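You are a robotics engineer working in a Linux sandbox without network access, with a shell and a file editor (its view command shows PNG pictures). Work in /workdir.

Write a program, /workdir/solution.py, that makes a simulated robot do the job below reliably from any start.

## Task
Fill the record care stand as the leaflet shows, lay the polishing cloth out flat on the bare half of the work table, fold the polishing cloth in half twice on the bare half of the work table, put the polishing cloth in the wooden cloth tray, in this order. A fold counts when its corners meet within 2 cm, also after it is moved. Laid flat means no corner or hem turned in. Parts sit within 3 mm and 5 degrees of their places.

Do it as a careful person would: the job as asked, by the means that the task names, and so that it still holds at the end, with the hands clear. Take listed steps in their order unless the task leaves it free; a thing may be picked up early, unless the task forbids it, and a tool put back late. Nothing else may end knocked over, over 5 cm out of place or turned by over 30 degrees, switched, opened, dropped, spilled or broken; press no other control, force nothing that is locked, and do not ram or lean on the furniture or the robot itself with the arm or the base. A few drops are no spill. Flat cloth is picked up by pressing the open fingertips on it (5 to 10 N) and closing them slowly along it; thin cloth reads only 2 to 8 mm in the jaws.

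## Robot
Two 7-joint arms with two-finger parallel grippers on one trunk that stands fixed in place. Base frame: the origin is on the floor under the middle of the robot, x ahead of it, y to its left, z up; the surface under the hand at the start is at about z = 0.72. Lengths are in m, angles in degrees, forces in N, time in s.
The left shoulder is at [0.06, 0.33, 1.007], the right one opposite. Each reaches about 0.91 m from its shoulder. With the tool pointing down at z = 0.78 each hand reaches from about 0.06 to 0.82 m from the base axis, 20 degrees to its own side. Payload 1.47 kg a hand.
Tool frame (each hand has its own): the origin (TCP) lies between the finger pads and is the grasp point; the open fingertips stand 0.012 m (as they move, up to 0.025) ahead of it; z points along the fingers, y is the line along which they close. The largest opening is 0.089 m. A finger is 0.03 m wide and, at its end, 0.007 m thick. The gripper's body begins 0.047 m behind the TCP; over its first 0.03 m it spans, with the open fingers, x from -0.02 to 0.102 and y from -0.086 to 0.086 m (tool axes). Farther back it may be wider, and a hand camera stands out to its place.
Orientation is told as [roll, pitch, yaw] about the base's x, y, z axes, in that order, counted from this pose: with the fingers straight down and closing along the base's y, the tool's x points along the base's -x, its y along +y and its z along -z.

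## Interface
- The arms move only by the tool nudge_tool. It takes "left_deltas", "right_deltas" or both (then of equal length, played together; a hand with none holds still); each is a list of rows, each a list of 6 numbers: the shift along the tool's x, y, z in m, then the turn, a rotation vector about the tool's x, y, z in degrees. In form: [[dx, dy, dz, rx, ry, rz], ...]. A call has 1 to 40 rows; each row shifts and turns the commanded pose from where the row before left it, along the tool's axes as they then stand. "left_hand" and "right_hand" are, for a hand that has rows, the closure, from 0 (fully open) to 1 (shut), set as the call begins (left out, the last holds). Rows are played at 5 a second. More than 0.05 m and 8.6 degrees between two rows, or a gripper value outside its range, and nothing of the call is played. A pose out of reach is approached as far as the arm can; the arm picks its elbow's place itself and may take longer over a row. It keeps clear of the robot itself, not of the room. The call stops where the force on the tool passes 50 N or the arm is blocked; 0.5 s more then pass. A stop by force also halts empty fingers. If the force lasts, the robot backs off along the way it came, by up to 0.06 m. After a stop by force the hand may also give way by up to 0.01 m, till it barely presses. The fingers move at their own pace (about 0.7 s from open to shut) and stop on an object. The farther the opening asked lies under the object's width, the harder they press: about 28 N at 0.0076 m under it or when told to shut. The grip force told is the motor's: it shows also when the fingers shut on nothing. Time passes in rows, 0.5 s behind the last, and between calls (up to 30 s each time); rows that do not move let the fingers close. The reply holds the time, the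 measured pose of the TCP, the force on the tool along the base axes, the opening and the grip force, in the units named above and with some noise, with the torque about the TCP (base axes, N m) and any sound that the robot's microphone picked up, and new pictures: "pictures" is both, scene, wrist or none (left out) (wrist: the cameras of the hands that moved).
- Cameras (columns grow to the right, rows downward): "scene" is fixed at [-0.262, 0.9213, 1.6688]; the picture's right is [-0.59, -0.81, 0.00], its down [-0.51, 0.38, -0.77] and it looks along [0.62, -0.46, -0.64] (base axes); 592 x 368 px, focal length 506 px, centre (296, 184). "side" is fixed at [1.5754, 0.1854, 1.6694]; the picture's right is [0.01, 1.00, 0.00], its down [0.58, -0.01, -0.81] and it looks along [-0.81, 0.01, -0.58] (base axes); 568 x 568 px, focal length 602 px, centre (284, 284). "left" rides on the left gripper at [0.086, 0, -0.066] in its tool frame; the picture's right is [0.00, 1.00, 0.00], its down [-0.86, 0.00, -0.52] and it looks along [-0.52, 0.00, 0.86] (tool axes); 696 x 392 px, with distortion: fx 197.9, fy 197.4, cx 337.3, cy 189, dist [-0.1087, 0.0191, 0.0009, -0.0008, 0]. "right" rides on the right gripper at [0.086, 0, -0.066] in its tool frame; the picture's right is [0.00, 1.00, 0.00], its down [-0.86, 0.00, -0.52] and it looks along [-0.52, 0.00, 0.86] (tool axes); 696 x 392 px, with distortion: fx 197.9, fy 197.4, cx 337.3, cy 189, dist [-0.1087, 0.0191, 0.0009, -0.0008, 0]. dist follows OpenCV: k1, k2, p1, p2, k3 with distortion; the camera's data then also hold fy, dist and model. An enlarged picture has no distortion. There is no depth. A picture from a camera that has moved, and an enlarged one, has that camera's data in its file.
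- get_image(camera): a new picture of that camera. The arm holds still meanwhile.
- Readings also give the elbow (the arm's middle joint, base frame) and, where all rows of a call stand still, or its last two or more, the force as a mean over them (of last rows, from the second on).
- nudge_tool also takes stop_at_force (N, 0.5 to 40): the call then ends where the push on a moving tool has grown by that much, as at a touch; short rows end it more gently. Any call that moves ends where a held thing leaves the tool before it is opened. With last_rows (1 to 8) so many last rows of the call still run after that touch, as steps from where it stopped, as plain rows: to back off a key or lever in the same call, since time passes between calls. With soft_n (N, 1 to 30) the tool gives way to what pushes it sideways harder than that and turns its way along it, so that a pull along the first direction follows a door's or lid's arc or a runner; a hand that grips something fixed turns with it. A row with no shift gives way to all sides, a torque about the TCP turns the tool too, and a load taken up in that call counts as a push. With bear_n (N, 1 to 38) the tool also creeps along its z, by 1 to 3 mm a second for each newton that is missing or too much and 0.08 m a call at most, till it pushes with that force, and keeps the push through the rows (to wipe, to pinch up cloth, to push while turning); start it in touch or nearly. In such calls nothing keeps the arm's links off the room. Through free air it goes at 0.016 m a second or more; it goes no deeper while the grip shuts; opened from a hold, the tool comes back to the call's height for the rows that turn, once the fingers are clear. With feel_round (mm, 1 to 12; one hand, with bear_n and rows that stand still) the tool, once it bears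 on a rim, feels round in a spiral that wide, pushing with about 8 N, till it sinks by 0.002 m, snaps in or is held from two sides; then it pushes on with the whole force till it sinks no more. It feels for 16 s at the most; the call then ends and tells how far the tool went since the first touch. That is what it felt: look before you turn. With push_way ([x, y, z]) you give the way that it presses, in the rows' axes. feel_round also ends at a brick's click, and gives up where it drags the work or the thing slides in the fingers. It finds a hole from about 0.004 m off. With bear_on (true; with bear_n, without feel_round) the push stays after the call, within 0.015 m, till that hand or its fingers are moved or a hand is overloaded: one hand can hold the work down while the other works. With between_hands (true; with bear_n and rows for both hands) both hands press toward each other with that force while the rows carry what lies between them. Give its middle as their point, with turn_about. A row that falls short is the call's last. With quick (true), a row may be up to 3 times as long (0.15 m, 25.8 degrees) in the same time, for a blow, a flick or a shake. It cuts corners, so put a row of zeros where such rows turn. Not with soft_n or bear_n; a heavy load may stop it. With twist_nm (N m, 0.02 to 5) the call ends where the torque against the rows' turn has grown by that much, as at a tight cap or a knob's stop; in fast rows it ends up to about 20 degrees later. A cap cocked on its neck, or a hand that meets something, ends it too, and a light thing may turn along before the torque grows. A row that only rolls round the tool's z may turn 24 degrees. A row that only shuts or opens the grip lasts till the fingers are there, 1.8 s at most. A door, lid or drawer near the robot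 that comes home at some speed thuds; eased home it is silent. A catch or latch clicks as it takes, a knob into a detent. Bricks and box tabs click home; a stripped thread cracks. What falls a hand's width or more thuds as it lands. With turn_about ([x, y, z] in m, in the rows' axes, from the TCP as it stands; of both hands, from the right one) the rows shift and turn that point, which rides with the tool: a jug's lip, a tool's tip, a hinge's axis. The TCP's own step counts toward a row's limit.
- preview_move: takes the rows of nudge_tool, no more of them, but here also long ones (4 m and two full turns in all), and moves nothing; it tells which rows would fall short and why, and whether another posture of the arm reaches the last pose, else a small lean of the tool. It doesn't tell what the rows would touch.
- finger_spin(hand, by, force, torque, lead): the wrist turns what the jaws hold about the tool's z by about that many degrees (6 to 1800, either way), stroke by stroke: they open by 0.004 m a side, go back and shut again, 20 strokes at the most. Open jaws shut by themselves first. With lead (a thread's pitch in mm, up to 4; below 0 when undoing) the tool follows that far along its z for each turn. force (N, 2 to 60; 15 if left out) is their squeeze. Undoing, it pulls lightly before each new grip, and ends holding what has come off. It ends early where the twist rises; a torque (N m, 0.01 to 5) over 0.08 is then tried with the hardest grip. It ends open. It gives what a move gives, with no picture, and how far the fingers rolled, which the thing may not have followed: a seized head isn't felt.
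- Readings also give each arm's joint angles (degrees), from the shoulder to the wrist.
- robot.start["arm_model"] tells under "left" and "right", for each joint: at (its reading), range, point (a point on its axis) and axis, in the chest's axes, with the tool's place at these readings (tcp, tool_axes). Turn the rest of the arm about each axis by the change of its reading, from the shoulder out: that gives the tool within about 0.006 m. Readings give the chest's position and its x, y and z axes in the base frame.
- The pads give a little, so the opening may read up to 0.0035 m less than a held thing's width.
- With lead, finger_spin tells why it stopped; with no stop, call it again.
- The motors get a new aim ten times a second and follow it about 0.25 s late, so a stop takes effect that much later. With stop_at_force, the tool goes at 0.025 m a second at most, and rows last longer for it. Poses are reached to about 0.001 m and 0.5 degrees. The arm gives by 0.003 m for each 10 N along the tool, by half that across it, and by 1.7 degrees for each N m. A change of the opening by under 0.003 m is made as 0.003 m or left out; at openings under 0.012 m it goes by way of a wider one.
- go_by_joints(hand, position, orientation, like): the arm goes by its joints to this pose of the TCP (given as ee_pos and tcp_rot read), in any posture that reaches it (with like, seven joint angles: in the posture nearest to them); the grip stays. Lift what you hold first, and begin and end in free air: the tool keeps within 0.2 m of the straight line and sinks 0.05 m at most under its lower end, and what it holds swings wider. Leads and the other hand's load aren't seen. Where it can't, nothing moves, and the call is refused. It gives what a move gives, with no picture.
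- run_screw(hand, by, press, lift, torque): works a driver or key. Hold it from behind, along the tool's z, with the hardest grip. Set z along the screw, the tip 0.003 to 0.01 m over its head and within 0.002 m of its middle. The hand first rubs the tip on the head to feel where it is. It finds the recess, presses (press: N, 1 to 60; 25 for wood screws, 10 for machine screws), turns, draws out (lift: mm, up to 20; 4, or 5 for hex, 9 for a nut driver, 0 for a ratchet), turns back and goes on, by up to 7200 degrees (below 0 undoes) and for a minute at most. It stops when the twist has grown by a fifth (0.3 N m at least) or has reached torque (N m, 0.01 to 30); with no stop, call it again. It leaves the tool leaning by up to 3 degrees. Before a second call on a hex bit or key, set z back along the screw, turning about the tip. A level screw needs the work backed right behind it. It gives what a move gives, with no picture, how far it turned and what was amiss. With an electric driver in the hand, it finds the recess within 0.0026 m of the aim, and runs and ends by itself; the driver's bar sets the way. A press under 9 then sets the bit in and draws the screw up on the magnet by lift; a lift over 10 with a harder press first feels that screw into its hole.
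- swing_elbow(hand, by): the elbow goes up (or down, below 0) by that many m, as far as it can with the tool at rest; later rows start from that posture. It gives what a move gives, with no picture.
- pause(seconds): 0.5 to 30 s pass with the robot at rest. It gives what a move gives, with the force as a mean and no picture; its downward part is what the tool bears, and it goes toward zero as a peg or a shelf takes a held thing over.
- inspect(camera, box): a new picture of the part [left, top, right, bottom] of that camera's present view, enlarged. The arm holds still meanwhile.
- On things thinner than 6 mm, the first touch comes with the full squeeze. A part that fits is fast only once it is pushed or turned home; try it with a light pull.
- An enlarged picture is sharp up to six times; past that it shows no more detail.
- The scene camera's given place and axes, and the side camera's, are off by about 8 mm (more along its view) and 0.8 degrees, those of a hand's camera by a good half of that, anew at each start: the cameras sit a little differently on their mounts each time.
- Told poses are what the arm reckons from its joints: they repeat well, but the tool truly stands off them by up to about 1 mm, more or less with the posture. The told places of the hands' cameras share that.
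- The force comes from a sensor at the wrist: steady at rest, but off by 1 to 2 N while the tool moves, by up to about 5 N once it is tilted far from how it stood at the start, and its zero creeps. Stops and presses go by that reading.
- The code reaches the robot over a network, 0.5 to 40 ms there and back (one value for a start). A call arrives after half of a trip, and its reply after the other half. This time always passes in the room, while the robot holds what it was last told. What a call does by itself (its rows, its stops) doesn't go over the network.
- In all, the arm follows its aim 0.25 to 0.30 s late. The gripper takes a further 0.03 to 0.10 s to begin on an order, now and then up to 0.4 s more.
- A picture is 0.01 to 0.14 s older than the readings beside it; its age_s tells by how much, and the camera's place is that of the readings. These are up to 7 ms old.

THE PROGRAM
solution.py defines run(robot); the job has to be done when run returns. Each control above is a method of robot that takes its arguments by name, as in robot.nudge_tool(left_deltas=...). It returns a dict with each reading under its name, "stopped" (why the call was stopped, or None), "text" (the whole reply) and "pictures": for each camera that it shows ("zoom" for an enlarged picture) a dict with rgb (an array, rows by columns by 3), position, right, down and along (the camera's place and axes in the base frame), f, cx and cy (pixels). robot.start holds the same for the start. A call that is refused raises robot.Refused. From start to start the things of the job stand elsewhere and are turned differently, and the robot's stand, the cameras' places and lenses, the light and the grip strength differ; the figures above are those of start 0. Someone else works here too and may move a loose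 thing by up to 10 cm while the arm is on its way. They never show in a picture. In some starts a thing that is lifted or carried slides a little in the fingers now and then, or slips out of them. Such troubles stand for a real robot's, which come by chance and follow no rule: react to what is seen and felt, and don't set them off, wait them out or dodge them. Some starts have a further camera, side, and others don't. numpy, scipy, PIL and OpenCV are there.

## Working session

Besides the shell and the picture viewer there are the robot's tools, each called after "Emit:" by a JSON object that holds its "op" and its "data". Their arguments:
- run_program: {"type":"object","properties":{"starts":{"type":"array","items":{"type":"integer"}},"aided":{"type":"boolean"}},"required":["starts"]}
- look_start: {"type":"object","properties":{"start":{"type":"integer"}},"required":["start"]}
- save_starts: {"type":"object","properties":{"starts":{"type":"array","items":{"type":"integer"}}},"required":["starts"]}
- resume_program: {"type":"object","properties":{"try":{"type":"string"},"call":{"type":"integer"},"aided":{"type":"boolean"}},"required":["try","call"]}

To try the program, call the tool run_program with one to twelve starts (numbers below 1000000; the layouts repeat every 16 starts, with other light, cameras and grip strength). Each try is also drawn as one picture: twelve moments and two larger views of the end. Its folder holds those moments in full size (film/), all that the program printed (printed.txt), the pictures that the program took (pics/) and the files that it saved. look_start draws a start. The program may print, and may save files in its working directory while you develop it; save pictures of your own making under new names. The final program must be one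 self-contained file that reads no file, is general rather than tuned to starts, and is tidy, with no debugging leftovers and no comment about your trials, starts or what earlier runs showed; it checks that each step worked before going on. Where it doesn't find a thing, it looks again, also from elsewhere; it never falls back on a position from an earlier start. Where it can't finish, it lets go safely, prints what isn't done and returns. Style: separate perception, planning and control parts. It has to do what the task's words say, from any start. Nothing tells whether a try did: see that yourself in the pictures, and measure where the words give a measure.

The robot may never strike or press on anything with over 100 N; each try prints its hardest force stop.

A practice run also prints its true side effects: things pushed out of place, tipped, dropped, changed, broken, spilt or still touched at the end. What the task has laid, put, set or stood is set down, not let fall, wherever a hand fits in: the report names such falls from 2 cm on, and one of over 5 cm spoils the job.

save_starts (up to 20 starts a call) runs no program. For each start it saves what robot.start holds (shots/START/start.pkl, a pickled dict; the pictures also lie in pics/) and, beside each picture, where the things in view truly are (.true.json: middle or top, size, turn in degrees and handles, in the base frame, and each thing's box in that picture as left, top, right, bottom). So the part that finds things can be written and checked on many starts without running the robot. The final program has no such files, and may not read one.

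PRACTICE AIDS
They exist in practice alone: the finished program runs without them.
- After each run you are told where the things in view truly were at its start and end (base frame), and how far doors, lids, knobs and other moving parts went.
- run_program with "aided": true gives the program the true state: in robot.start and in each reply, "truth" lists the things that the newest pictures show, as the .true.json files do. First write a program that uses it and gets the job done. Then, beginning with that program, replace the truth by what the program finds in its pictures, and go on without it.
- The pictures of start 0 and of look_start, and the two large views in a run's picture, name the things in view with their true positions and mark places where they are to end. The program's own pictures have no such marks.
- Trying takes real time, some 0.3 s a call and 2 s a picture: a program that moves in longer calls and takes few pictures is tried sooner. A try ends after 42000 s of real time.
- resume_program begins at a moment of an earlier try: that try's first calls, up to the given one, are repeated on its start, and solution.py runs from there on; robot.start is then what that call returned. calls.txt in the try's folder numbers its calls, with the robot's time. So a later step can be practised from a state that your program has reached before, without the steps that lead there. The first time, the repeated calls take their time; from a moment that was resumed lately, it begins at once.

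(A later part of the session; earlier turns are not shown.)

Emit:
{"op": "run_program", "data": {"starts": [32,1,18,3,4,5,7,25,27,29,30,13], "aided": true}}

```text
start 32: the program ran to its end; ended at 459 s after 229 calls; force stops 0; side effects: none; picture: runs/087_start32/film.png
truly, at the start (base frame, m): record wash bottle middle [0.53, 0.615, 0.8], turned -90.0 degrees; stylus fluid vial middle [0.45, 0.435, 0.78], turned -90.0 degrees; record weight middle [0.525, 0.53, 0.766], turned -90.0 degrees; single adaptor middle [0.448, 0.496, 0.754], turned -90.0 degrees; velvet record brush middle [0.447, 0.596, 0.763], turned -86.0 degrees; bubble level middle [0.52, 0.445, 0.757], turned -90.0 degrees; polishing cloth middle [0.554, 0.234, 0.742], its own corners [[0.574, 0.213, 0.721], [0.636, 0.168, 0.725], [0.55, 0.274, 0.721], [0.449, 0.256, 0.721]], 21% lying open; bare half of the work table top [0.65, 0.46, 0.72], turned -90.0 degrees; tray top [0.518, -0.177, 0.725], turned -98.0 degrees; cream care board middle [0.565, 0.53, 0.734], turned -90.0 degrees; record care stand middle [0.65, 0.53, 0.76], turned -90.0 degrees; wooden cloth tray middle [0.518, -0.177, 0.731], turned -98.0 degrees
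truly, at the end (base frame, m): record wash bottle middle [0.53, 0.615, 0.8], turned -90.0 degrees; stylus fluid vial middle [0.45, 0.435, 0.78], turned -90.0 degrees; record weight middle [0.525, 0.53, 0.766], turned -90.0 degrees; single adaptor middle [0.448, 0.496, 0.754], turned -90.0 degrees; velvet record brush middle [0.447, 0.596, 0.763], turned -86.0 degrees; bubble level middle [0.52, 0.445, 0.757], turned -90.0 degrees; polishing cloth middle [0.474, 0.18, 0.722], its own corners [[0.387, 0.032, 0.731], [0.425, 0.342, 0.722], [0.426, 0.347, 0.721], [0.388, 0.038, 0.727]], 50% lying open; bare half of the work table top [0.65, 0.46, 0.72], turned -90.0 degrees; tray top [0.518, -0.177, 0.725], turned -98.0 degrees; wooden cloth tray middle [0.518, -0.177, 0.731], turned -98.0 degrees
truly, parts that move: badge die slide slides from 0 (shut) to 100 (open) mm: 0 at the start, 0 to 0 on the way, 0 at the end; badge press plunger slides from 0 (shut) to 31 (open) mm: -0 at the start, -0 to -0 on the way, -0 at the end

start 1: the program ran to its end; ended at 403 s after 227 calls; force stops 0; side effects: rc vial on the floor; rc cloth is still touched; picture: runs/087_start1/film.png
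truly, at the start (base frame, m): record wash bottle middle [0.63, 0.465, 0.8], turned -90.0 degrees; stylus fluid vial middle [0.55, 0.285, 0.78], turned -90.0 degrees; record weight middle [0.625, 0.38, 0.766], turned -90.0 degrees; single adaptor middle [0.548, 0.346, 0.754], turned -90.0 degrees; velvet record brush middle [0.547, 0.446, 0.763], turned -86.0 degrees; bubble level middle [0.62, 0.295, 0.757], turned -90.0 degrees; polishing cloth middle [0.654, 0.084, 0.742], its own corners [[0.674, 0.063, 0.721], [0.736, 0.018, 0.725], [0.65, 0.124, 0.721], [0.548, 0.106, 0.721]], 21% lying open; bare half of the work table top [0.75, 0.31, 0.72], turned -90.0 degrees; tray top [0.616, -0.298, 0.725], turned -94.0 degrees; cream care board middle [0.665, 0.38, 0.734], turned -90.0 degrees; record care stand middle [0.75, 0.38, 0.76], turned -90.0 degrees; wooden cloth tray middle [0.616, -0.298, 0.731], turned -94.0 degrees
truly, at the end (base frame, m): record wash bottle middle [0.63, 0.465, 0.8], turned -90.0 degrees; stylus fluid vial middle [-0.203, 1.003, 0.011], turned -54.0 degrees; record weight middle [0.625, 0.38, 0.766], turned -90.0 degrees; single adaptor middle [0.548, 0.346, 0.754], turned -90.0 degrees; velvet record brush middle [0.547, 0.446, 0.763], turned -86.0 degrees; bubble level middle [0.62, 0.295, 0.757], turned -90.0 degrees; polishing cloth middle [0.622, 0.058, 0.932], its own corners [[0.644, 0.125, 0.89], [0.658, 0.065, 0.925], [0.589, 0.076, 0.802], [0.565, 0.061, 0.78]], 15% lying open; bare half of the work table top [0.75, 0.31, 0.72], turned -90.0 degrees; tray top [0.616, -0.298, 0.725], turned -94.0 degrees; wooden cloth tray middle [0.616, -0.298, 0.731], turned -94.0 degrees
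truly, parts that move: badge die slide slides from 0 (shut) to 100 (open) mm: 0 at the start, 0 to 0 on the way, 0 at the end; badge press plunger slides from 0 (shut) to 31 (open) mm: -0 at the start, -0 to -0 on the way, -0 at the end

start 18: the program ran to its end; ended at 477 s after 245 calls; force stops 0; side effects: none; picture: runs/087_start18/film.png
truly, at the start (base frame, m): record wash bottle middle [0.58, 0.515, 0.8], turned -90.0 degrees; stylus fluid vial middle [0.5, 0.335, 0.78], turned -90.0 degrees; record weight middle [0.575, 0.43, 0.766], turned -90.0 degrees; single adaptor middle [0.498, 0.396, 0.754], turned -90.0 degrees; velvet record brush middle [0.497, 0.496, 0.763], turned -86.0 degrees; bubble level middle [0.57, 0.345, 0.757], turned -90.0 degrees; polishing cloth middle [0.604, 0.134, 0.742], its own corners [[0.624, 0.113, 0.721], [0.686, 0.068, 0.725], [0.6, 0.174, 0.721], [0.499, 0.156, 0.721]], 21% lying open; bare half of the work table top [0.7, 0.36, 0.72], turned -90.0 degrees; tray top [0.553, -0.254, 0.725], turned -89.0 degrees; wooden cloth tray middle [0.553, -0.254, 0.731], turned -89.0 degrees; cream care board middle [0.615, 0.43, 0.734], turned -90.0 degrees
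truly, at the end (base frame, m): record wash bottle middle [0.58, 0.515, 0.8], turned -90.0 degrees; stylus fluid vial middle [0.5, 0.335, 0.78], turned -90.0 degrees; record weight middle [0.575, 0.43, 0.766], turned -90.0 degrees; single adaptor middle [0.498, 0.396, 0.754], turned -90.0 degrees; velvet record brush middle [0.497, 0.496, 0.763], turned -86.0 degrees; bubble level middle [0.57, 0.345, 0.757], turned -90.0 degrees; polishing cloth middle [0.523, 0.104, 0.723], its own corners [[0.476, 0.268, 0.721], [0.442, -0.039, 0.721], [0.443, -0.043, 0.721], [0.469, 0.256, 0.721]], 48% lying open; bare half of the work table top [0.7, 0.36, 0.72], turned -90.0 degrees; tray top [0.553, -0.254, 0.725], turned -89.0 degrees; wooden cloth tray middle [0.553, -0.254, 0.731], turned -89.0 degrees
truly, parts that move: badge die slide slides from 0 (shut) to 100 (open) mm: 0 at the start, 0 to 0 on the way, 0 at the end; badge press plunger slides from 0 (shut) to 31 (open) mm: -0 at the start, -0 to -0 on the way, -0 at the end

start 3: the program ran to its end; ended at 419 s after 213 calls; force stops 0; side effects: none; picture: runs/087_start3/film.png
truly, at the start (base frame, m): record wash bottle middle [0.63, 0.565, 0.8], turned -90.0 degrees; stylus fluid vial middle [0.55, 0.385, 0.78], turned -90.0 degrees; record weight middle [0.625, 0.48, 0.766], turned -90.0 degrees; single adaptor middle [0.548, 0.446, 0.754], turned -90.0 degrees; velvet record brush middle [0.547, 0.546, 0.763], turned -86.0 degrees; bubble level middle [0.62, 0.395, 0.757], turned -90.0 degrees; polishing cloth middle [0.654, 0.184, 0.742], its own corners [[0.674, 0.163, 0.721], [0.736, 0.118, 0.725], [0.65, 0.224, 0.721], [0.549, 0.206, 0.721]], 21% lying open; bare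 half of the work table top [0.75, 0.41, 0.72], turned -90.0 degrees; tray top [0.617, -0.22, 0.725], turned -90.0 degrees; wooden cloth tray middle [0.617, -0.22, 0.731], turned -90.0 degrees; cream care board middle [0.665, 0.48, 0.734], turned -90.0 degrees
truly, at the end (base frame, m): record wash bottle middle [0.63, 0.565, 0.8], turned -90.0 degrees; stylus fluid vial middle [0.55, 0.385, 0.78], turned -90.0 degrees; record weight middle [0.625, 0.48, 0.766], turned -90.0 degrees; single adaptor middle [0.548, 0.446, 0.754], turned -90.0 degrees; velvet record brush middle [0.547, 0.546, 0.763], turned -86.0 degrees; bubble level middle [0.62, 0.395, 0.757], turned -90.0 degrees; polishing cloth middle [0.68, 0.132, 0.722], its own corners [[0.54, 0.291, 0.721], [0.532, -0.017, 0.721], [0.757, -0.028, 0.733], [0.751, 0.272, 0.722]], 82% lying open; bare half of the work table top [0.75, 0.41, 0.72], turned -90.0 degrees; tray top [0.617, -0.22, 0.725], turned -90.0 degrees; wooden cloth tray middle [0.617, -0.22, 0.731], turned -90.0 degrees
truly, parts that move: badge die slide slides from 0 (shut) to 100 (open) mm: 0 at the start, 0 to 0 on the way, 0 at the end; badge press plunger slides from 0 (shut) to 31 (open) mm: -0 at the start, -0 to -0 on the way, -0 at the end

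start 4: the program ran to its end; ended at 396 s after 189 calls; force stops 0; side effects: none; picture: runs/087_start4/film.png
truly, at the start (base frame, m): record wash bottle middle [0.58, 0.465, 0.8], turned -90.0 degrees; stylus fluid vial middle [0.5, 0.285, 0.78], turned -90.0 degrees; record weight middle [0.575, 0.38, 0.766], turned -90.0 degrees; single adaptor middle [0.498, 0.346, 0.754], turned -90.0 degrees; velvet record brush middle [0.497, 0.446, 0.763], turned -86.0 degrees; bubble level middle [0.57, 0.295, 0.757], turned -90.0 degrees; polishing cloth middle [0.604, 0.084, 0.742], its own corners [[0.624, 0.063, 0.721], [0.686, 0.018, 0.725], [0.6, 0.124, 0.721], [0.498, 0.106, 0.721]], 21% lying open; bare half of the work table top [0.7, 0.31, 0.72], turned -90.0 degrees; tray top [0.576, -0.257, 0.725], turned -91.0 degrees; cream care board middle [0.615, 0.38, 0.734], turned -90.0 degrees; record care stand middle [0.7, 0.38, 0.76], turned -90.0 degrees
truly, at the end (base frame, m): record wash bottle middle [0.58, 0.465, 0.8], turned -90.0 degrees; stylus fluid vial middle [0.5, 0.285, 0.78], turned -90.0 degrees; record weight middle [0.575, 0.38, 0.766], turned -90.0 degrees; single adaptor middle [0.498, 0.346, 0.754], turned -90.0 degrees; velvet record brush middle [0.497, 0.446, 0.763], turned -86.0 degrees; bubble level middle [0.57, 0.295, 0.757], turned -90.0 degrees; polishing cloth middle [0.596, 0.05, 0.724], its own corners [[0.773, 0.15, 0.724], [0.645, -0.118, 0.732], [0.454, -0.088, 0.721], [0.491, 0.22, 0.721]], 78% lying open; bare half of the work table top [0.7, 0.31, 0.72], turned -90.0 degrees; tray top [0.576, -0.259, 0.725], turned -91.0 degrees; wooden cloth tray middle [0.576, -0.259, 0.731], turned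 -91.0 degrees
truly, parts that move: badge die slide slides from 0 (shut) to 100 (open) mm: 0 at the start, 0 to 0 on the way, 0 at the end; badge press plunger slides from 0 (shut) to 31 (open) mm: -0 at the start, -0 to -0 on the way, -0 at the end

start 5: the program ran to its end; ended at 451 s after 231 calls; force stops 0; side effects: none; picture: runs/087_start5/film.png
truly, at the start (base frame, m): record wash bottle middle [0.48, 0.565, 0.8], turned -90.0 degrees; stylus fluid vial middle [0.4, 0.385, 0.78], turned -90.0 degrees; record weight middle [0.475, 0.48, 0.766], turned -90.0 degrees; single adaptor middle [0.398, 0.446, 0.754], turned -90.0 degrees; velvet record brush middle [0.397, 0.546, 0.763], turned -86.0 degrees; bubble level middle [0.47, 0.395, 0.757], turned -90.0 degrees; polishing cloth middle [0.504, 0.184, 0.742], its own corners [[0.524, 0.163, 0.721], [0.586, 0.118, 0.725], [0.5, 0.224, 0.721], [0.399, 0.206, 0.721]], 21% lying open; bare half of the work table top [0.6, 0.41, 0.72], turned -90.0 degrees; tray top [0.453, -0.154, 0.725], turned -92.0 degrees; cream care board middle [0.515, 0.48, 0.734], turned -90.0 degrees; record care stand middle [0.6, 0.48, 0.76], turned -90.0 degrees; wooden cloth tray middle [0.453, -0.154, 0.731], turned -92.0 degrees
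truly, at the end (base frame, m): record wash bottle middle [0.48, 0.565, 0.8], turned -90.0 degrees; stylus fluid vial middle [0.4, 0.385, 0.78], turned -90.0 degrees; record weight middle [0.475, 0.48, 0.766], turned -90.0 degrees; single adaptor middle [0.398, 0.446, 0.754], turned -90.0 degrees; velvet record brush middle [0.397, 0.546, 0.763], turned -86.0 degrees; bubble level middle [0.47, 0.395, 0.757], turned -90.0 degrees; polishing cloth middle [0.548, 0.211, 0.725], its own corners [[0.455, 0.319, 0.721], [0.559, 0.308, 0.721], [0.612, 0.039, 0.724], [0.372, 0.135, 0.721]], 63% lying open; bare half of the work table top [0.6, 0.41, 0.72], turned -90.0 degrees; tray top [0.453, -0.154, 0.725], turned -92.0 degrees; wooden cloth tray middle [0.453, -0.154, 0.731], turned -92.0 degrees; badge tray middle [0.67, -0.31, 0.732], turned -90.0 degrees
truly, parts that move: badge die slide slides from 0 (shut) to 100 (open) mm: 0 at the start, 0 to 0 on the way, 0 at the end; badge press plunger slides from 0 (shut) to 31 (open) mm: -0 at the start, -0 to -0 on the way, -0 at the end

start 7: the program ran to its end; ended at 414 s after 220 calls; force stops 0; side effects: none; picture: runs/087_start7/film.png
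truly, at the start (base frame, m): record wash bottle middle [0.63, 0.515, 0.8], turned -90.0 degrees; stylus fluid vial middle [0.55, 0.335, 0.78], turned -90.0 degrees; record weight middle [0.625, 0.43, 0.766], turned -90.0 degrees; single adaptor middle [0.548, 0.396, 0.754], turned -90.0 degrees; velvet record brush middle [0.547, 0.496, 0.763], turned -86.0 degrees; bubble level middle [0.62, 0.345, 0.757], turned -90.0 degrees; polishing cloth middle [0.654, 0.134, 0.742], its own corners [[0.674, 0.113, 0.721], [0.736, 0.068, 0.725], [0.65, 0.174, 0.721], [0.549, 0.156, 0.721]], 21% lying open; bare half of the work table top [0.75, 0.36, 0.72], turned -90.0 degrees; tray top [0.622, -0.26, 0.725], turned -89.0 degrees; cream care board middle [0.665, 0.43, 0.734], turned -90.0 degrees
truly, at the end (base frame, m): record wash bottle middle [0.63, 0.515, 0.8], turned -90.0 degrees; stylus fluid vial middle [0.55, 0.335, 0.78], turned -90.0 degrees; record weight middle [0.625, 0.43, 0.766], turned -90.0 degrees; single adaptor middle [0.548, 0.396, 0.754], turned -90.0 degrees; velvet record brush middle [0.547, 0.496, 0.763], turned -86.0 degrees; bubble level middle [0.62, 0.345, 0.757], turned -90.0 degrees; polishing cloth middle [0.642, 0.087, 0.721], its own corners [[0.802, 0.245, 0.724], [0.798, -0.067, 0.721], [0.482, -0.069, 0.721], [0.489, 0.238, 0.721]], 99% lying open; bare half of the work table top [0.75, 0.36, 0.72], turned -90.0 degrees; tray top [0.622, -0.26, 0.725], turned -89.0 degrees; wooden cloth tray middle [0.622, -0.26, 0.731], turned -89.0 degrees
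truly, parts that move: badge die slide slides from 0 (shut) to 100 (open) mm: 0 at the start, 0 to 0 on the way, 0 at the end; badge press plunger slides from 0 (shut) to 31 (open) mm: -0 at the start, -0 to -0 on the way, -0 at the end

start 25: the program ran to its end; ended at 459 s after 250 calls; force stops 0; side effects: none; picture: runs/087_start25/film.png
truly, at the start (base frame, m): record wash bottle middle [0.53, 0.465, 0.8], turned -90.0 degrees; stylus fluid vial middle [0.45, 0.285, 0.78], turned -90.0 degrees; record weight middle [0.525, 0.38, 0.766], turned -90.0 degrees; single adaptor middle [0.448, 0.346, 0.754], turned -90.0 degrees; velvet record brush middle [0.447, 0.446, 0.763], turned -86.0 degrees; bubble level middle [0.52, 0.295, 0.757], turned -90.0 degrees; polishing cloth middle [0.554, 0.085, 0.742], its own corners [[0.574, 0.063, 0.721], [0.636, 0.018, 0.725], [0.55, 0.124, 0.721], [0.448, 0.106, 0.721]], 21% lying open; bare half of the work table top [0.65, 0.31, 0.72], turned -90.0 degrees; tray top [0.507, -0.275, 0.725], turned -88.0 degrees; cream care board middle [0.565, 0.38, 0.734], turned -90.0 degrees; record care stand middle [0.65, 0.38, 0.76], turned -90.0 degrees; wooden cloth tray middle [0.507, -0.275, 0.731], turned -88.0 degrees
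truly, at the end (base frame, m): record wash bottle middle [0.53, 0.465, 0.8], turned -90.0 degrees; stylus fluid vial middle [0.45, 0.285, 0.78], turned -90.0 degrees; record weight middle [0.525, 0.38, 0.766], turned -90.0 degrees; single adaptor middle [0.448, 0.346, 0.754], turned -90.0 degrees; velvet record brush middle [0.447, 0.446, 0.763], turned -86.0 degrees; bubble level middle [0.52, 0.295, 0.757], turned -90.0 degrees; polishing cloth middle [0.643, 0.023, 0.728], its own corners [[0.649, 0.199, 0.721], [0.655, -0.102, 0.738], [0.72, -0.076, 0.747], [0.539, 0.08, 0.724]], 41% lying open; bare half of the work table top [0.65, 0.31, 0.72], turned -90.0 degrees; tray top [0.507, -0.275, 0.725], turned -88.0 degrees; wooden cloth tray middle [0.507, -0.275, 0.731], turned -88.0 degrees
truly, parts that move: badge die slide slides from 0 (shut) to 100 (open) mm: 0 at the start, 0 to 0 on the way, 0 at the end; badge press plunger slides from 0 (shut) to 31 (open) mm: -0 at the start, -0 to -0 on the way, -0 at the end

start 27: the program ran to its end; ended at 393 s after 225 calls; force stops 0; side effects: none; picture: runs/087_start27/film.png
truly, at the start (base frame, m): record wash bottle middle [0.63, 0.515, 0.8], turned -90.0 degrees; stylus fluid vial middle [0.55, 0.335, 0.78], turned -90.0 degrees; record weight middle [0.625, 0.43, 0.766], turned -90.0 degrees; single adaptor middle [0.548, 0.396, 0.754], turned -90.0 degrees; velvet record brush middle [0.547, 0.496, 0.763], turned -86.0 degrees; bubble level middle [0.62, 0.345, 0.757], turned -90.0 degrees; polishing cloth middle [0.654, 0.134, 0.742], its own corners [[0.674, 0.113, 0.721], [0.736, 0.068, 0.725], [0.65, 0.174, 0.721], [0.549, 0.156, 0.721]], 21% lying open;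 bare half of the work table top [0.75, 0.36, 0.72], turned -90.0 degrees; tray top [0.605, -0.218, 0.725], turned -92.0 degrees; cream care board middle [0.665, 0.43, 0.734], turned -90.0 degrees; record care stand middle [0.75, 0.43, 0.76], turned -90.0 degrees
truly, at the end (base frame, m): record wash bottle middle [0.63, 0.515, 0.8], turned -90.0 degrees; stylus fluid vial middle [0.55, 0.335, 0.78], turned -90.0 degrees; record weight middle [0.625, 0.43, 0.766], turned -90.0 degrees; single adaptor middle [0.548, 0.396, 0.754], turned -90.0 degrees; velvet record brush middle [0.547, 0.496, 0.763], turned -86.0 degrees; bubble level middle [0.62, 0.345, 0.757], turned -90.0 degrees; polishing cloth middle [0.706, 0.087, 0.731], its own corners [[0.615, 0.035, 0.726], [0.716, 0.141, 0.721], [0.636, 0.185, 0.721], [0.751, -0.06, 0.721]], 37% lying open; bare half of the work table top [0.75, 0.36, 0.72], turned -90.0 degrees; tray top [0.605, -0.218, 0.725], turned -92.0 degrees; wooden cloth tray middle [0.605, -0.218, 0.731], turned -92.0 degrees
truly, parts that move: badge die slide slides from 0 (shut) to 100 (open) mm: 0 at the start, 0 to 0 on the way, 0 at the end; badge press plunger slides from 0 (shut) to 31 (open) mm: -0 at the start, -0 to -0 on the way, -0 at the end

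start 29: the program ran to its end; ended at 415 s after 218 calls; force stops 0; side effects: rc cloth on the floor; picture: runs/087_start29/film.png
truly, at the start (base frame, m): record wash bottle middle [0.48, 0.465, 0.8], turned -90.0 degrees; stylus fluid vial middle [0.4, 0.285, 0.78], turned -90.0 degrees; record weight middle [0.475, 0.38, 0.766], turned -90.0 degrees; single adaptor middle [0.398, 0.346, 0.754], turned -90.0 degrees; velvet record brush middle [0.397, 0.446, 0.763], turned -86.0 degrees; bubble level middle [0.47, 0.295, 0.757], turned -90.0 degrees; polishing cloth middle [0.504, 0.084, 0.742], its own corners [[0.524, 0.063, 0.721], [0.586, 0.018, 0.725], [0.5, 0.124, 0.721], [0.398, 0.106, 0.721]], 21% lying open; bare half of the work table top [0.6, 0.31, 0.72], turned -90.0 degrees; tray top [0.458, -0.29, 0.725], turned -88.0 degrees; cream care board middle [0.515, 0.38, 0.734], turned -90.0 degrees; record care stand middle [0.6, 0.38, 0.76], turned -90.0 degrees
truly, at the end (base frame, m): record wash bottle middle [0.48, 0.465, 0.8], turned -90.0 degrees; stylus fluid vial middle [0.4, 0.285, 0.78], turned -90.0 degrees; record weight middle [0.475, 0.38, 0.766], turned -90.0 degrees; single adaptor middle [0.398, 0.346, 0.754], turned -90.0 degrees; velvet record brush middle [0.397, 0.446, 0.763], turned -86.0 degrees; bubble level middle [0.47, 0.295, 0.757], turned -90.0 degrees; polishing cloth middle [0.312, 0.044, 0.009], its own corners [[0.219, -0.069, 0.001], [0.257, 0.121, 0.003], [0.309, 0.167, 0.001], [0.353, -0.122, 0.001]], 36% lying open; bare half of the work table top [0.6, 0.31, 0.72], turned -90.0 degrees; tray top [0.458, -0.29, 0.725], turned -88.0 degrees; wooden cloth tray middle [0.458, -0.29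, 0.731], turned -88.0 degrees
truly, parts that move: badge die slide slides from 0 (shut) to 100 (open) mm: 0 at the start, 0 to 0 on the way, 0 at the end; badge press plunger slides from 0 (shut) to 31 (open) mm: -0 at the start, -0 to -0 on the way, -0 at the end

start 30: the program ran to its end; ended at 400 s after 200 calls; force stops 0; side effects: rc cloth on the floor; picture: runs/087_start30/film.png
truly, at the start (base frame, m): record wash bottle middle [0.48, 0.615, 0.8], turned -90.0 degrees; stylus fluid vial middle [0.4, 0.435, 0.78], turned -90.0 degrees; record weight middle [0.475, 0.53, 0.766], turned -90.0 degrees; single adaptor middle [0.398, 0.496, 0.754], turned -90.0 degrees; velvet record brush middle [0.397, 0.596, 0.763], turned -86.0 degrees; bubble level middle [0.47, 0.445, 0.757], turned -90.0 degrees; polishing cloth middle [0.504, 0.235, 0.742], its own corners [[0.524, 0.213, 0.721], [0.586, 0.168, 0.725], [0.5, 0.274, 0.721], [0.398, 0.256, 0.721]], 21% lying open; bare half of the work table top [0.6, 0.46, 0.72], turned -90.0 degrees; tray top [0.468, -0.133, 0.725], turned -97.0 degrees; cream care board middle [0.515, 0.53, 0.734], turned -90.0 degrees; record care stand middle [0.6, 0.53, 0.76], turned -90.0 degrees; wooden cloth tray middle [0.468, -0.133, 0.731], turned -97.0 degrees; leaflet middle [0.807, 0.34, 0.853], turned -95.0 degrees; badge press plunger middle [0.87, -0.04, 0.857], slid to -0.0 (shut 0.0, open 0.031)
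truly, at the end (base frame, m): record wash bottle middle [0.48, 0.615, 0.8], turned -90.0 degrees; stylus fluid vial middle [0.4, 0.435, 0.78], turned -90.0 degrees; record weight middle [0.475, 0.53, 0.766], turned -90.0 degrees; single adaptor middle [0.398, 0.496, 0.754], turned -90.0 degrees; velvet record brush middle [0.397, 0.596, 0.763], turned -86.0 degrees; bubble level middle [0.47, 0.445, 0.757], turned -90.0 degrees; polishing cloth middle [0.32, 0.144, 0.009], its own corners [[0.387, -0.002, 0.01], [0.426, 0.068, 0.001], [0.333, 0.33, 0.004], [0.21, 0.211, 0.013]], 40% lying open; bare half of the work table top [0.6, 0.46, 0.72], turned -90.0 degrees; tray top [0.468, -0.133, 0.725], turned -97.0 degrees; wooden cloth tray middle [0.468, -0.133, 0.731], turned -97.0 degrees
truly, parts that move: badge press plunger slides from 0 (shut) to 31 (open) mm: -0 at the start, -0 to -0 on the way, -0 at the end; badge die slide slides from 0 (shut) to 100 (open) mm: 0 at the start, 0 to 0 on the way, 0 at the end

start 13: the program ran to its end; ended at 435 s after 233 calls; force stops 0; side effects: none; picture: runs/087_start13/film.png
truly, at the start (base frame, m): record wash bottle middle [0.48, 0.465, 0.8], turned -90.0 degrees; stylus fluid vial middle [0.4, 0.285, 0.78], turned -90.0 degrees; record weight middle [0.475, 0.38, 0.766], turned -90.0 degrees; single adaptor middle [0.398, 0.346, 0.754], turned -90.0 degrees; velvet record brush middle [0.397, 0.446, 0.763], turned -86.0 degrees; bubble level middle [0.47, 0.295, 0.757], turned -90.0 degrees; polishing cloth middle [0.504, 0.085, 0.742], its own corners [[0.524, 0.063, 0.721], [0.586, 0.018, 0.725], [0.5, 0.124, 0.721], [0.398, 0.106, 0.721]], 21% lying open; bare half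 of the work table top [0.6, 0.31, 0.72], turned -90.0 degrees; tray top [0.458, -0.29, 0.725], turned -88.0 degrees; cream care board middle [0.515, 0.38, 0.734], turned -90.0 degrees; record care stand middle [0.6, 0.38, 0.76], turned -90.0 degrees; wooden cloth tray middle [0.458, -0.29, 0.731], turned -88.0 degrees; leaflet middle [0.802, 0.227, 0.853], turned -94.0 degrees
truly, at the end (base frame, m): record wash bottle middle [0.48, 0.465, 0.8], turned -90.0 degrees; stylus fluid vial middle [0.4, 0.285, 0.78], turned -90.0 degrees; record weight middle [0.475, 0.38, 0.766], turned -90.0 degrees; single adaptor middle [0.398, 0.346, 0.754], turned -90.0 degrees; velvet record brush middle [0.397, 0.446, 0.763], turned -86.0 degrees; bubble level middle [0.47, 0.295, 0.757], turned -90.0 degrees; polishing cloth middle [0.574, 0.035, 0.725], its own corners [[0.601, -0.042, 0.74], [0.518, 0.101, 0.735], [0.594, 0.237, 0.721], [0.47, 0.017, 0.77]], 45% lying open; bare half of the work table top [0.6, 0.31, 0.72], turned -90.0 degrees; tray top [0.458, -0.29, 0.725], turned -88.0 degrees; wooden cloth tray middle [0.458, -0.29, 0.731], turned -88.0 degrees; badge tray middle [0.67, -0.41, 0.732], turned -90.0 degrees
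truly, parts that move: badge die slide slides from 0 (shut) to 100 (open) mm: 0 at the start, 0 to 0 on the way, 0 at the end; badge press plunger slides from 0 (shut) to 31 (open) mm: -0 at the start, -0 to -0 on the way, -0 at the end
```

```bash
cd /workdir && python sq.py 087 | cut -c1-900; cat sq.py | head -40
```

```text
087_start1 [17:21] out [33:42] spr [55:82] [59:83] NEAR [91:89] turn [99:67] turn [107:15] out !the cloth is out of reach [117:16] out !nothing [139:15] out !nothing [162:15] out !nothing [185:15] out !nothing [206:15] out !nothing [227:15]  real 3752
087_start13 [17:21] out [33:39] spr [55:71] [59:71] NEAR [92:90] turn [100:67] pull [108:71] NEAR [139:99] turn [147:72] out [163:40] spr [182:40] [186:41] out [206:30] spr [229:45] [233:45]  real 4546
087_start18 [17:21] out !nothing [36:22] out [52:33] spr [74:38] [78:40] out [98:35] spr [122:66] [126:67] NEAR [158:97] smooth [178:100] F1 [197:52 f1 m317] shift [205:51 f1 m314] F2 !slip [237:48 f1 m313] turn [245:48]  real 4553
087_start25 [17:21] out [33:39] spr [52:82] [56:82] NEAR [88:89] smooth [108:96] turn [116:69] out [134:82] spr [155:38] [159:38] pull [167:37] out !nothing [190:37] out [210:31] spr [232:29] spr [250:41]  real 4604
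087_start27 [17:21] out [35:34] spr [58:47] spr !short [89:37] turn !short [96:37] turn !short [103:37] turn !short [110:37] [119:37] turn !short [126:37] turn !short [133:37] turn !short [140:37] [149:37] turn !short [156:37] turn !short [163:37] [172:37] turn !short [179:37] [188:37] turn !short [195:37] turn !short [202:37] turn !short [209:37] [218:37] turn !short [225:37]  real 2847
087_start29 [17:21] out [32:35] spr [56:78] [60:78] NEAR [89:99] smooth [110:100] F1 [130:52 f1 m321] shift [138:52 f1 m319] F2 !slip [168:47 f1 m311] turn [176:47] NEAR  real 3868
087_start3 [17:21] out !nothing [39:22] out [58:29] spr [83:52] spr [103:38] out [121:35] spr [143:27] [147:27] out [164:30] spr [187:43] spr [213:82]  real 5159
087_start30 [17:21] out [35:40] spr [57:44] [61:45] turn [69:45] pull [77:46] out [95:46] spr [120:25] spr [142:41] pull [150:44] turn [158:42] NEAR  real 3494
087_start32 [17:21] out [36:37] spr [58:67] [62:67] NEAR [94:98] F1 [113:51 f1 m316] shift [121:51 f1 m313] F2 !slip [151:47 f1 m305] turn [159:47] NEAR [191:99] F1 [209:51 f1 m319] shift !slip [221:51 f1 m317] turn [229:50]  real 4506
087_start4 [17:21] out [40:20] out [56:22] lay_out [62:22] out [80:46] spr [99:80] [103:81] pull [112:77] NEAR [146:96] turn [155:72] turn [164:66] pull [173:75] turn [181:80] turn [189:78]  real 3438
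087_start5 [17:21] out [35:47] spr [57:84] [61:84] NEAR [93:90] smooth [112:90] turn [120:70] turn [128:69] NEAR [160:98] turn [168:82] turn [176:75] turn [184:71] out [202:34] spr [227:62] [231:63]  real 4445
087_start7 [17:21] out [33:32] spr [59:44] [63:44] turn [71:50] out !slip [93:50] NEAR [127:30] out [145:36] spr [163:57] [167:57] NEAR [200:97] smooth [220:99]  real 4017
import sys,glob,re
# sq.py RUN -> one line per run: sequence of steps with true open fraction
for d in sorted(glob.glob('runs/'+sys.argv[1]+'*')):
    L=open(d+'/log.txt').read().split('\n'); out=[]; on=False; n=0; seen=False
    for l in L:
        m=re.search(r' #(\d+)',l)
        if m: n=int(m.group(1))
        if 'NOTE' in l: seen=True; f='f0'
        if 'SEEN' in l: on=True; seen=True; f=re.search(r'SEEN (f\d)',l).group(1)
        if not on: continue
        if 'TRUE' in l and seen:
            seen=False; o=float(re.search(r'open ([\d.]+)',l).group(1)); out.append('[%d:%d%s]'%(n,round(o*100),'' if f=='f0' else ' '+f+' m'+re.search(r'MEET (\d+)',l).group(1)))
        m=re.search(r' > (\w+)',l)
        if m: out.append({'draw_out':'out','take_by':'out','spread_by':'spr','lay_by_near_hem':'NEAR','lay_by_far_hem':'FAR','comb_near_hem':'comb','press_corner':'prs','pull_in':'pull','bring_near':'turn','fold_first':'F1','fold_second':'F2'}.get(m.group(1),m.group(1)))
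        if 'SETBACK' in l: out.append('!'+('nothing' if "don't hold" in l else 'slip' if 'left the tool' in l else 'short' if 'short' in l else l.split(None,4)[-1][:28]))
        if 'done real' in l: out.append(l.split('done')[1])
    print(d[5:],' '.join(out))
```

```bash
cd /workdir && awk '/> fold_second/{f=1} f{print} /SETBACK/{if(f) exit}' runs/087_start18/log.txt | cut -c1-260; awk '/> fold_second/{f=1} f{print} /SETBACK/{if(f) exit}' runs/087_start29/log.txt | tail -12 | cut -c1-260;  awk '/> fold_second/{f=1} f{print} /SETBACK/{if(f) exit}' runs/087_start32/log.txt | tail -12 | cut -c1-260
```

```text
397.7 > fold_second
406.5 #206 nudge 40 {'left_hand': 0.48, 'right_hand': 0.48} l [592.  162.5 791.9] [ -0.1  -0.1 -87.7] gap 45.6 g0 F[ 0.6  0.  -0.2] r [596.3 -97.  777.8] [ 0.   0.4 92.6] gap 46.4 g0 F[ 0.1  0.1 -0.1] 
407.2 #207 nudge 1  l [592.1 162.8 792.1] [ -0.1  -0.1 -87.7] gap 45.6 g0 F[ 0.5  0.  -0.2] r [596.2 -97.2 777.5] [ 0.   0.4 92.7] gap 46.4 g0 F[ 0.3 -0.1 -0.1] 
407.2 #208 look left
407.2   DISAGREE 0.0 cm2
409.6 #209 nudge 8  l [591.6  92.  786.2] [  0.3   0.2 -87.7] gap 45.6 g0 F[ 0.8  0.2 -0.1] r [596.8 -27.1 773.2] [ 0.1 -0.1 92.2] gap 46.4 g0 F[ 0.3 -0.4  0. ] 
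411.3 #210 nudge 6  l [592.9  93.  761.3] [ -0.1  -0.1 -87.7] gap 45.6 g0 F[0.5 0.  0. ] r [597.  -27.4 747.3] [ 0.1 -0.1 92.2] gap 46.4 g0 F[0.3 0.  0. ] 
412.3 #211 nudge 2 {'bear_n': 15} r [599.  -27.  744.4] [ 0.  -0.4 92.2] gap 47.2 g3 F[-2.3 -1.1 13.4] 
413.5 #212 nudge 3 {'bear_n': 15} r [599.5 -27.  744.4] [ 0.2 -0.6 92.3] gap 47.6 g3 F[-1.7 -1.2 14.8] 
414.7 #213 nudge 3 {'bear_n': 15} r [600.7 -26.9 744.2] [ 0.6 -0.5 92.3] gap 47.6 g3 F[-0.2 -0.7 14. ] 
415.9 #214 nudge 3 {'right_hand': 0.57, 'bear_n': 15} r [600.4 -26.4 745.5] [ 0.4 -0.3 92.3] gap 38.8 g3 F[-0.7 -0.5 16. ] 
417.1 #215 nudge 3 {'right_hand': 0.66, 'bear_n': 15} r [601.1 -26.6 746.2] [ 0.3 -0.4 92.3] gap 29.6 g2 F[ 1.3  0.1 15.6] 
418.2 #216 nudge 3 {'right_hand': 0.75, 'bear_n': 15} r [601.4 -26.5 746.5] [ 0.1 -0.5 92.2] gap 22.4 g2 F[ 2.1  0.  15.7] 
419.4 #217 nudge 3 {'right_hand': 1.0, 'bear_n': 15} r [601.1 -26.4 746.2] [-0.2 -0.2 92.3] gap 4.8 g7 F[ 1.   0.6 14.9] 
419.4   GAPS ridge [(45.6, 0), (4.8, 7)] 
421.4 #218 nudge 7 {'left_hand': 0.33} l [596.4  92.4 770.4] [ -0.1  -0.1 -87.7] gap 59.6 g0 F[ 0.5  0.2 -0.1] r [597.6 -27.9 765.3] [ 0.5  0.2 92.3] gap 4.0 g5 F[ 0.2  0.1 -0.4] 
421.4   GAPS tent [(59.6, 0), (4.0, 5)] 
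423.2 #219 nudge 6  l [596.5  93.  744.5] [ -0.2  -0.1 -87.7] gap 59.6 g0 F[ 0.8  0.  -0.1] 
424.1 #220 nudge 2 {'bear_n': 10} l [598.4  92.6 743.1] [  0.   -0.1 -87.6] gap 60.4 g2 F[-1.5  1.1 10.1] 
425.3 #221 nudge 3 {'bear_n': 10} l [598.9  92.4 743. ] [ -0.3   0.2 -87.5] gap 60.4 g3 F[-0.3  1.1  9.6] 
426.5 #222 nudge 3 {'left_hand': 0.42, 'bear_n': 10} l [599.5  92.  744.7] [ -0.1   0.  -87.5] gap 51.6 g2 F[ 0.1  0.9 10.6] 
427.7 #223 nudge 3 {'left_hand': 0.51, 'bear_n': 10} l [599.3  91.7 745.6] [  0.3  -0.2 -87.4] gap 44.4 g3 F[ 0.9 -0.4 10.4] 
428.9 #224 nudge 3 {'left_hand': 0.6, 'bear_n': 10} l [599.2  91.4 746.6] [  0.1   0.  -87.4] gap 35.2 g2 F[-0.3  0.4 11. ] 
430.1 #225 nudge 3 {'left_hand': 0.69, 'bear_n': 10} l [599.6  91.7 747. ] [  0.1   0.1 -87.4] gap 28.8 g1 F[ 1.6 -0.4  9.9] 
431.8 #226 nudge 3 {'left_hand': 1.0, 'bear_n': 10} l [598.5  91.5 747.4] [ -0.2  -0.3 -87.5] gap 12.0 g27 F[ 0.3 -0.3 10.8] 
431.8 #227 look left
431.8   GAPS pinched [(12.0, 27), (4.0, 5)] LEN 249
431.8 #228 look left
431.8   TRUE [[313, 34, 1], [44, 31, 1], [43, 32, 2], [300, 37, 1]] open 0.43 top 35 sides [ 13. 269.   2. 257.] MEET 270
433.9 #229 nudge 4 {'left_hand': 0.1, 'bear_n': 10} l [598.2  92.3 737. ] [ -0.3  -0.1 -87.5] gap 81.2 g4 F[-0.4  0.5  9.7] 
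435.3 #230 nudge 5  l [594.9  93.4 760.1] [ -0.5   0.  -87.5] gap 80.0 g0 F[ 0.7  0.1 -0.3] r [600.7 -26.2 756.5] [-0.2 -0.6 92.3] gap 4.0 g4 F[0.2 0.2 0. ] STOP stopped in row 5 (left hand): the held thing left the tool; 
435.3 < SETBACK fold_second stopped in row 5 (left hand): the held thing left the tool; the commanded pose is now the measured one
287.1 #153 nudge 3 {'left_hand': 0.42, 'bear_n': 10} l [497.1  53.2 744.5] [  0.1   0.  -87.5] gap 51.7 g2 F[-0.8 -0.3 10. ] 
288.3 #154 nudge 3 {'left_hand': 0.51, 'bear_n': 10} l [498.   52.9 745.8] [  0.    0.  -87.6] gap 42.0 g2 F[ 0.7 -0.2 10.8] 
289.4 #155 nudge 3 {'left_hand': 0.6, 'bear_n': 10} l [497.3  53.2 746.4] [  0.2   0.2 -87.7] gap 34.3 g0 F[ 0.9 -0.4  8.9] 
290.6 #156 nudge 3 {'left_hand': 0.69, 'bear_n': 10} l [497.6  53.2 747.1] [  0.    0.2 -87.7] gap 24.8 g1 F[-0.7  0.1 11.5] 
292.8 #157 nudge 3 {'left_hand': 1.0, 'bear_n': 10} l [496.9  52.3 747. ] [  0.2   0.  -87.6] gap 2.7 g28 F[-0.9  0.  11.5] 
292.8 #158 look left
292.8   GAPS pinched [(2.7, 28), (2.4, 28)] LEN 249
292.8 #159 look left
292.8   TRUE [[50, 30, 4], [291, 15, 3], [306, 35, 1], [52, 31, 4]] open 0.41 top 37 sides [  2. 241.  26. 254.] MEET 256
295.6 #160 nudge 4 {'left_hand': 0.1, 'bear_n': 10} l [497.6  53.3 736.8] [  0.1   0.1 -87.5] gap 81.3 g4 F[ 0.1 -0.7  9.4] 
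296.8 #161 nudge 5  l [492.2  56.7 761.2] [ -0.3   0.2 -87.6] gap 79.6 g0 F[ 0.1 -0.2  0. ] r [499.2 -64.2 757.3] [-0.8 -0.5 92.6] gap 2.4 g28 F[ 0.2 -0.3  0.4] STOP stopped in row 5 (left hand): the held thing left the tool; 
296.8 < SETBACK fold_second stopped in row 5 (left hand): the held thing left the tool; the commanded pose is now the measured one
265.3 #136 nudge 3 {'left_hand': 0.42, 'bear_n': 10} l [550.2 189.7 744.4] [  0.   -0.3 -87.1] gap 51.9 g3 F[-1.5  1.1 11.2] 
266.6 #137 nudge 3 {'left_hand': 0.51, 'bear_n': 10} l [551.1 189.8 745.9] [ -0.1  -0.6 -87. ] gap 41.1 g2 F[ 0.4  0.7 10. ] 
267.8 #138 nudge 3 {'left_hand': 0.6, 'bear_n': 10} l [550.5 189.7 746.7] [  0.   -0.3 -87. ] gap 33.9 g2 F[ 0.   0.7 10.1] 
268.9 #139 nudge 3 {'left_hand': 0.69, 'bear_n': 10} l [549.6 189.4 747. ] [  0.5  -0.3 -87.1] gap 26.4 g1 F[-1.4  0.2 10.5] 
270.1 #140 nudge 3 {'left_hand': 1.0, 'bear_n': 10} l [549.7 189.6 746.8] [  0.2  -0.5 -87.2] gap 2.7 g12 F[-0.8  0.   8. ] 
270.1 #141 look left
270.1   GAPS pinched [(2.7, 12), (3.6, 8)] LEN 259
270.1 #142 look left
270.1   TRUE [[54, 31, 11], [301, 37, 2], [314, 32, 1], [45, 26, 5]] open 0.42 top 34 sides [ 12. 247.  14. 269.] MEET 269
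272.7 #143 nudge 4 {'left_hand': 0.1, 'bear_n': 10} l [549.9 190.6 737. ] [ -0.2  -0.5 -87. ] gap 81.6 g5 F[-1.6  2.  11. ] 
274.0 #144 nudge 5  l [543.3 190.6 761.8] [  0.    0.  -87.6] gap 80.1 g0 F[-0.3  0.4 -0.6] r [551.7  73.6 756.8] [ 0.3 -0.5 92.3] gap 3.6 g9 F[-0.2 -0.1  0.1] STOP stopped in row 5 (left hand): the held thing left the tool; 
274.0 < SETBACK fold_second stopped in row 5 (left hand): the held thing left the tool; the commanded pose is now the measured one
```

```bash
cd /workdir && cat al.py; cat pick.py; ls runs/087_start13 | head -80
```

```text
import glob,cv2,numpy as np,sys
# al.py RUN scale cols [pattern] -> all s*.png of the run
run,k,cols=sys.argv[1],float(sys.argv[2]),int(sys.argv[3]); pat=sys.argv[4:] or ['']; ims=[]
for d in sorted(glob.glob(f'runs/{run}_start*'),key=lambda d:int(d.split('start')[1])):
  for f in sorted(glob.glob(d+'/s[0-9]*.png')):
    if not any(p in f.split('/')[-1] for p in pat): continue
    i=cv2.imread(f); i=cv2.resize(i,(int(461*k),int((351 if 'state' in f or 'kite' in f else 300)*k)),interpolation=cv2.INTER_AREA)
    i=np.vstack([i,np.zeros((int(351*k)-len(i),i.shape[1],3),np.uint8)]); cv2.putText(i,d.split('start')[1]+f.split('/')[-1][:-4],(3,12),0,.4,(255,255,255),1); ims.append(i)
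ims+=[0*ims[0]]*(-len(ims)%cols)
cv2.imwrite('v/a.png',np.vstack([np.hstack(ims[i:i+cols]) for i in range(0,len(ims),cols)]))
import glob,cv2,numpy as np,sys
# pick.py RUN scale cols start:call ... -> v/a.png
run,k,cols=sys.argv[1],float(sys.argv[2]),int(sys.argv[3]); ims=[]
for a in sys.argv[4:]:
    s,cs=a.split(':')
    for c in cs.split(','):
        for f in sorted(glob.glob(f'runs/{run}_start{s}/s{c}_*.png')):
            i=cv2.imread(f); i=cv2.resize(i,(int(461*k),int(351*k)),interpolation=cv2.INTER_AREA); cv2.putText(i,s+f.split('/')[-1][:-4],(3,12),0,.4,(255,255,255),1); ims.append(i)
ims+=[0*ims[0]]*(-len(ims)%cols)
cv2.imwrite('v/a.png',np.vstack([np.hstack(ims[i:i+cols]) for i in range(0,len(ims),cols)]))
calls.txt
film
film.png
log.txt
pics
printed.txt
s017_state.png
s033_kite.png
s055_kite.png
s059_state.png
s092_state.png
s100_state.png
s108_state.png
s139_state.png
s147_state.png
s163_kite.png
s182_kite.png
s186_state.png
s206_kite.png
s229_kite.png
s233_state.png
solution.py
v004.pkl
v005.pkl
v007.pkl
v009.pkl
v011.pkl
v013.pkl
v015.pkl
v017.pkl
v019.pkl
v021.pkl
v033.pkl
v055.pkl
v059.pkl
v092.pkl
v100.pkl
v108.pkl
v139.pkl
v147.pkl
v149.pkl
v151.pkl
v163.pkl
v182.pkl
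v186.pkl
v188.pkl
v190.pkl
v206.pkl
v229.pkl
v233.pkl
```

```bash
cd /workdir && python pick.py 087 0.5 8 '1:0*,1[01]*' '13:0*,1[0-4]*' '25:0*,1[0-3]*' '4:08*,09*,1*' '5:0*,1[0-8]*'
```

```text
(no output)
```

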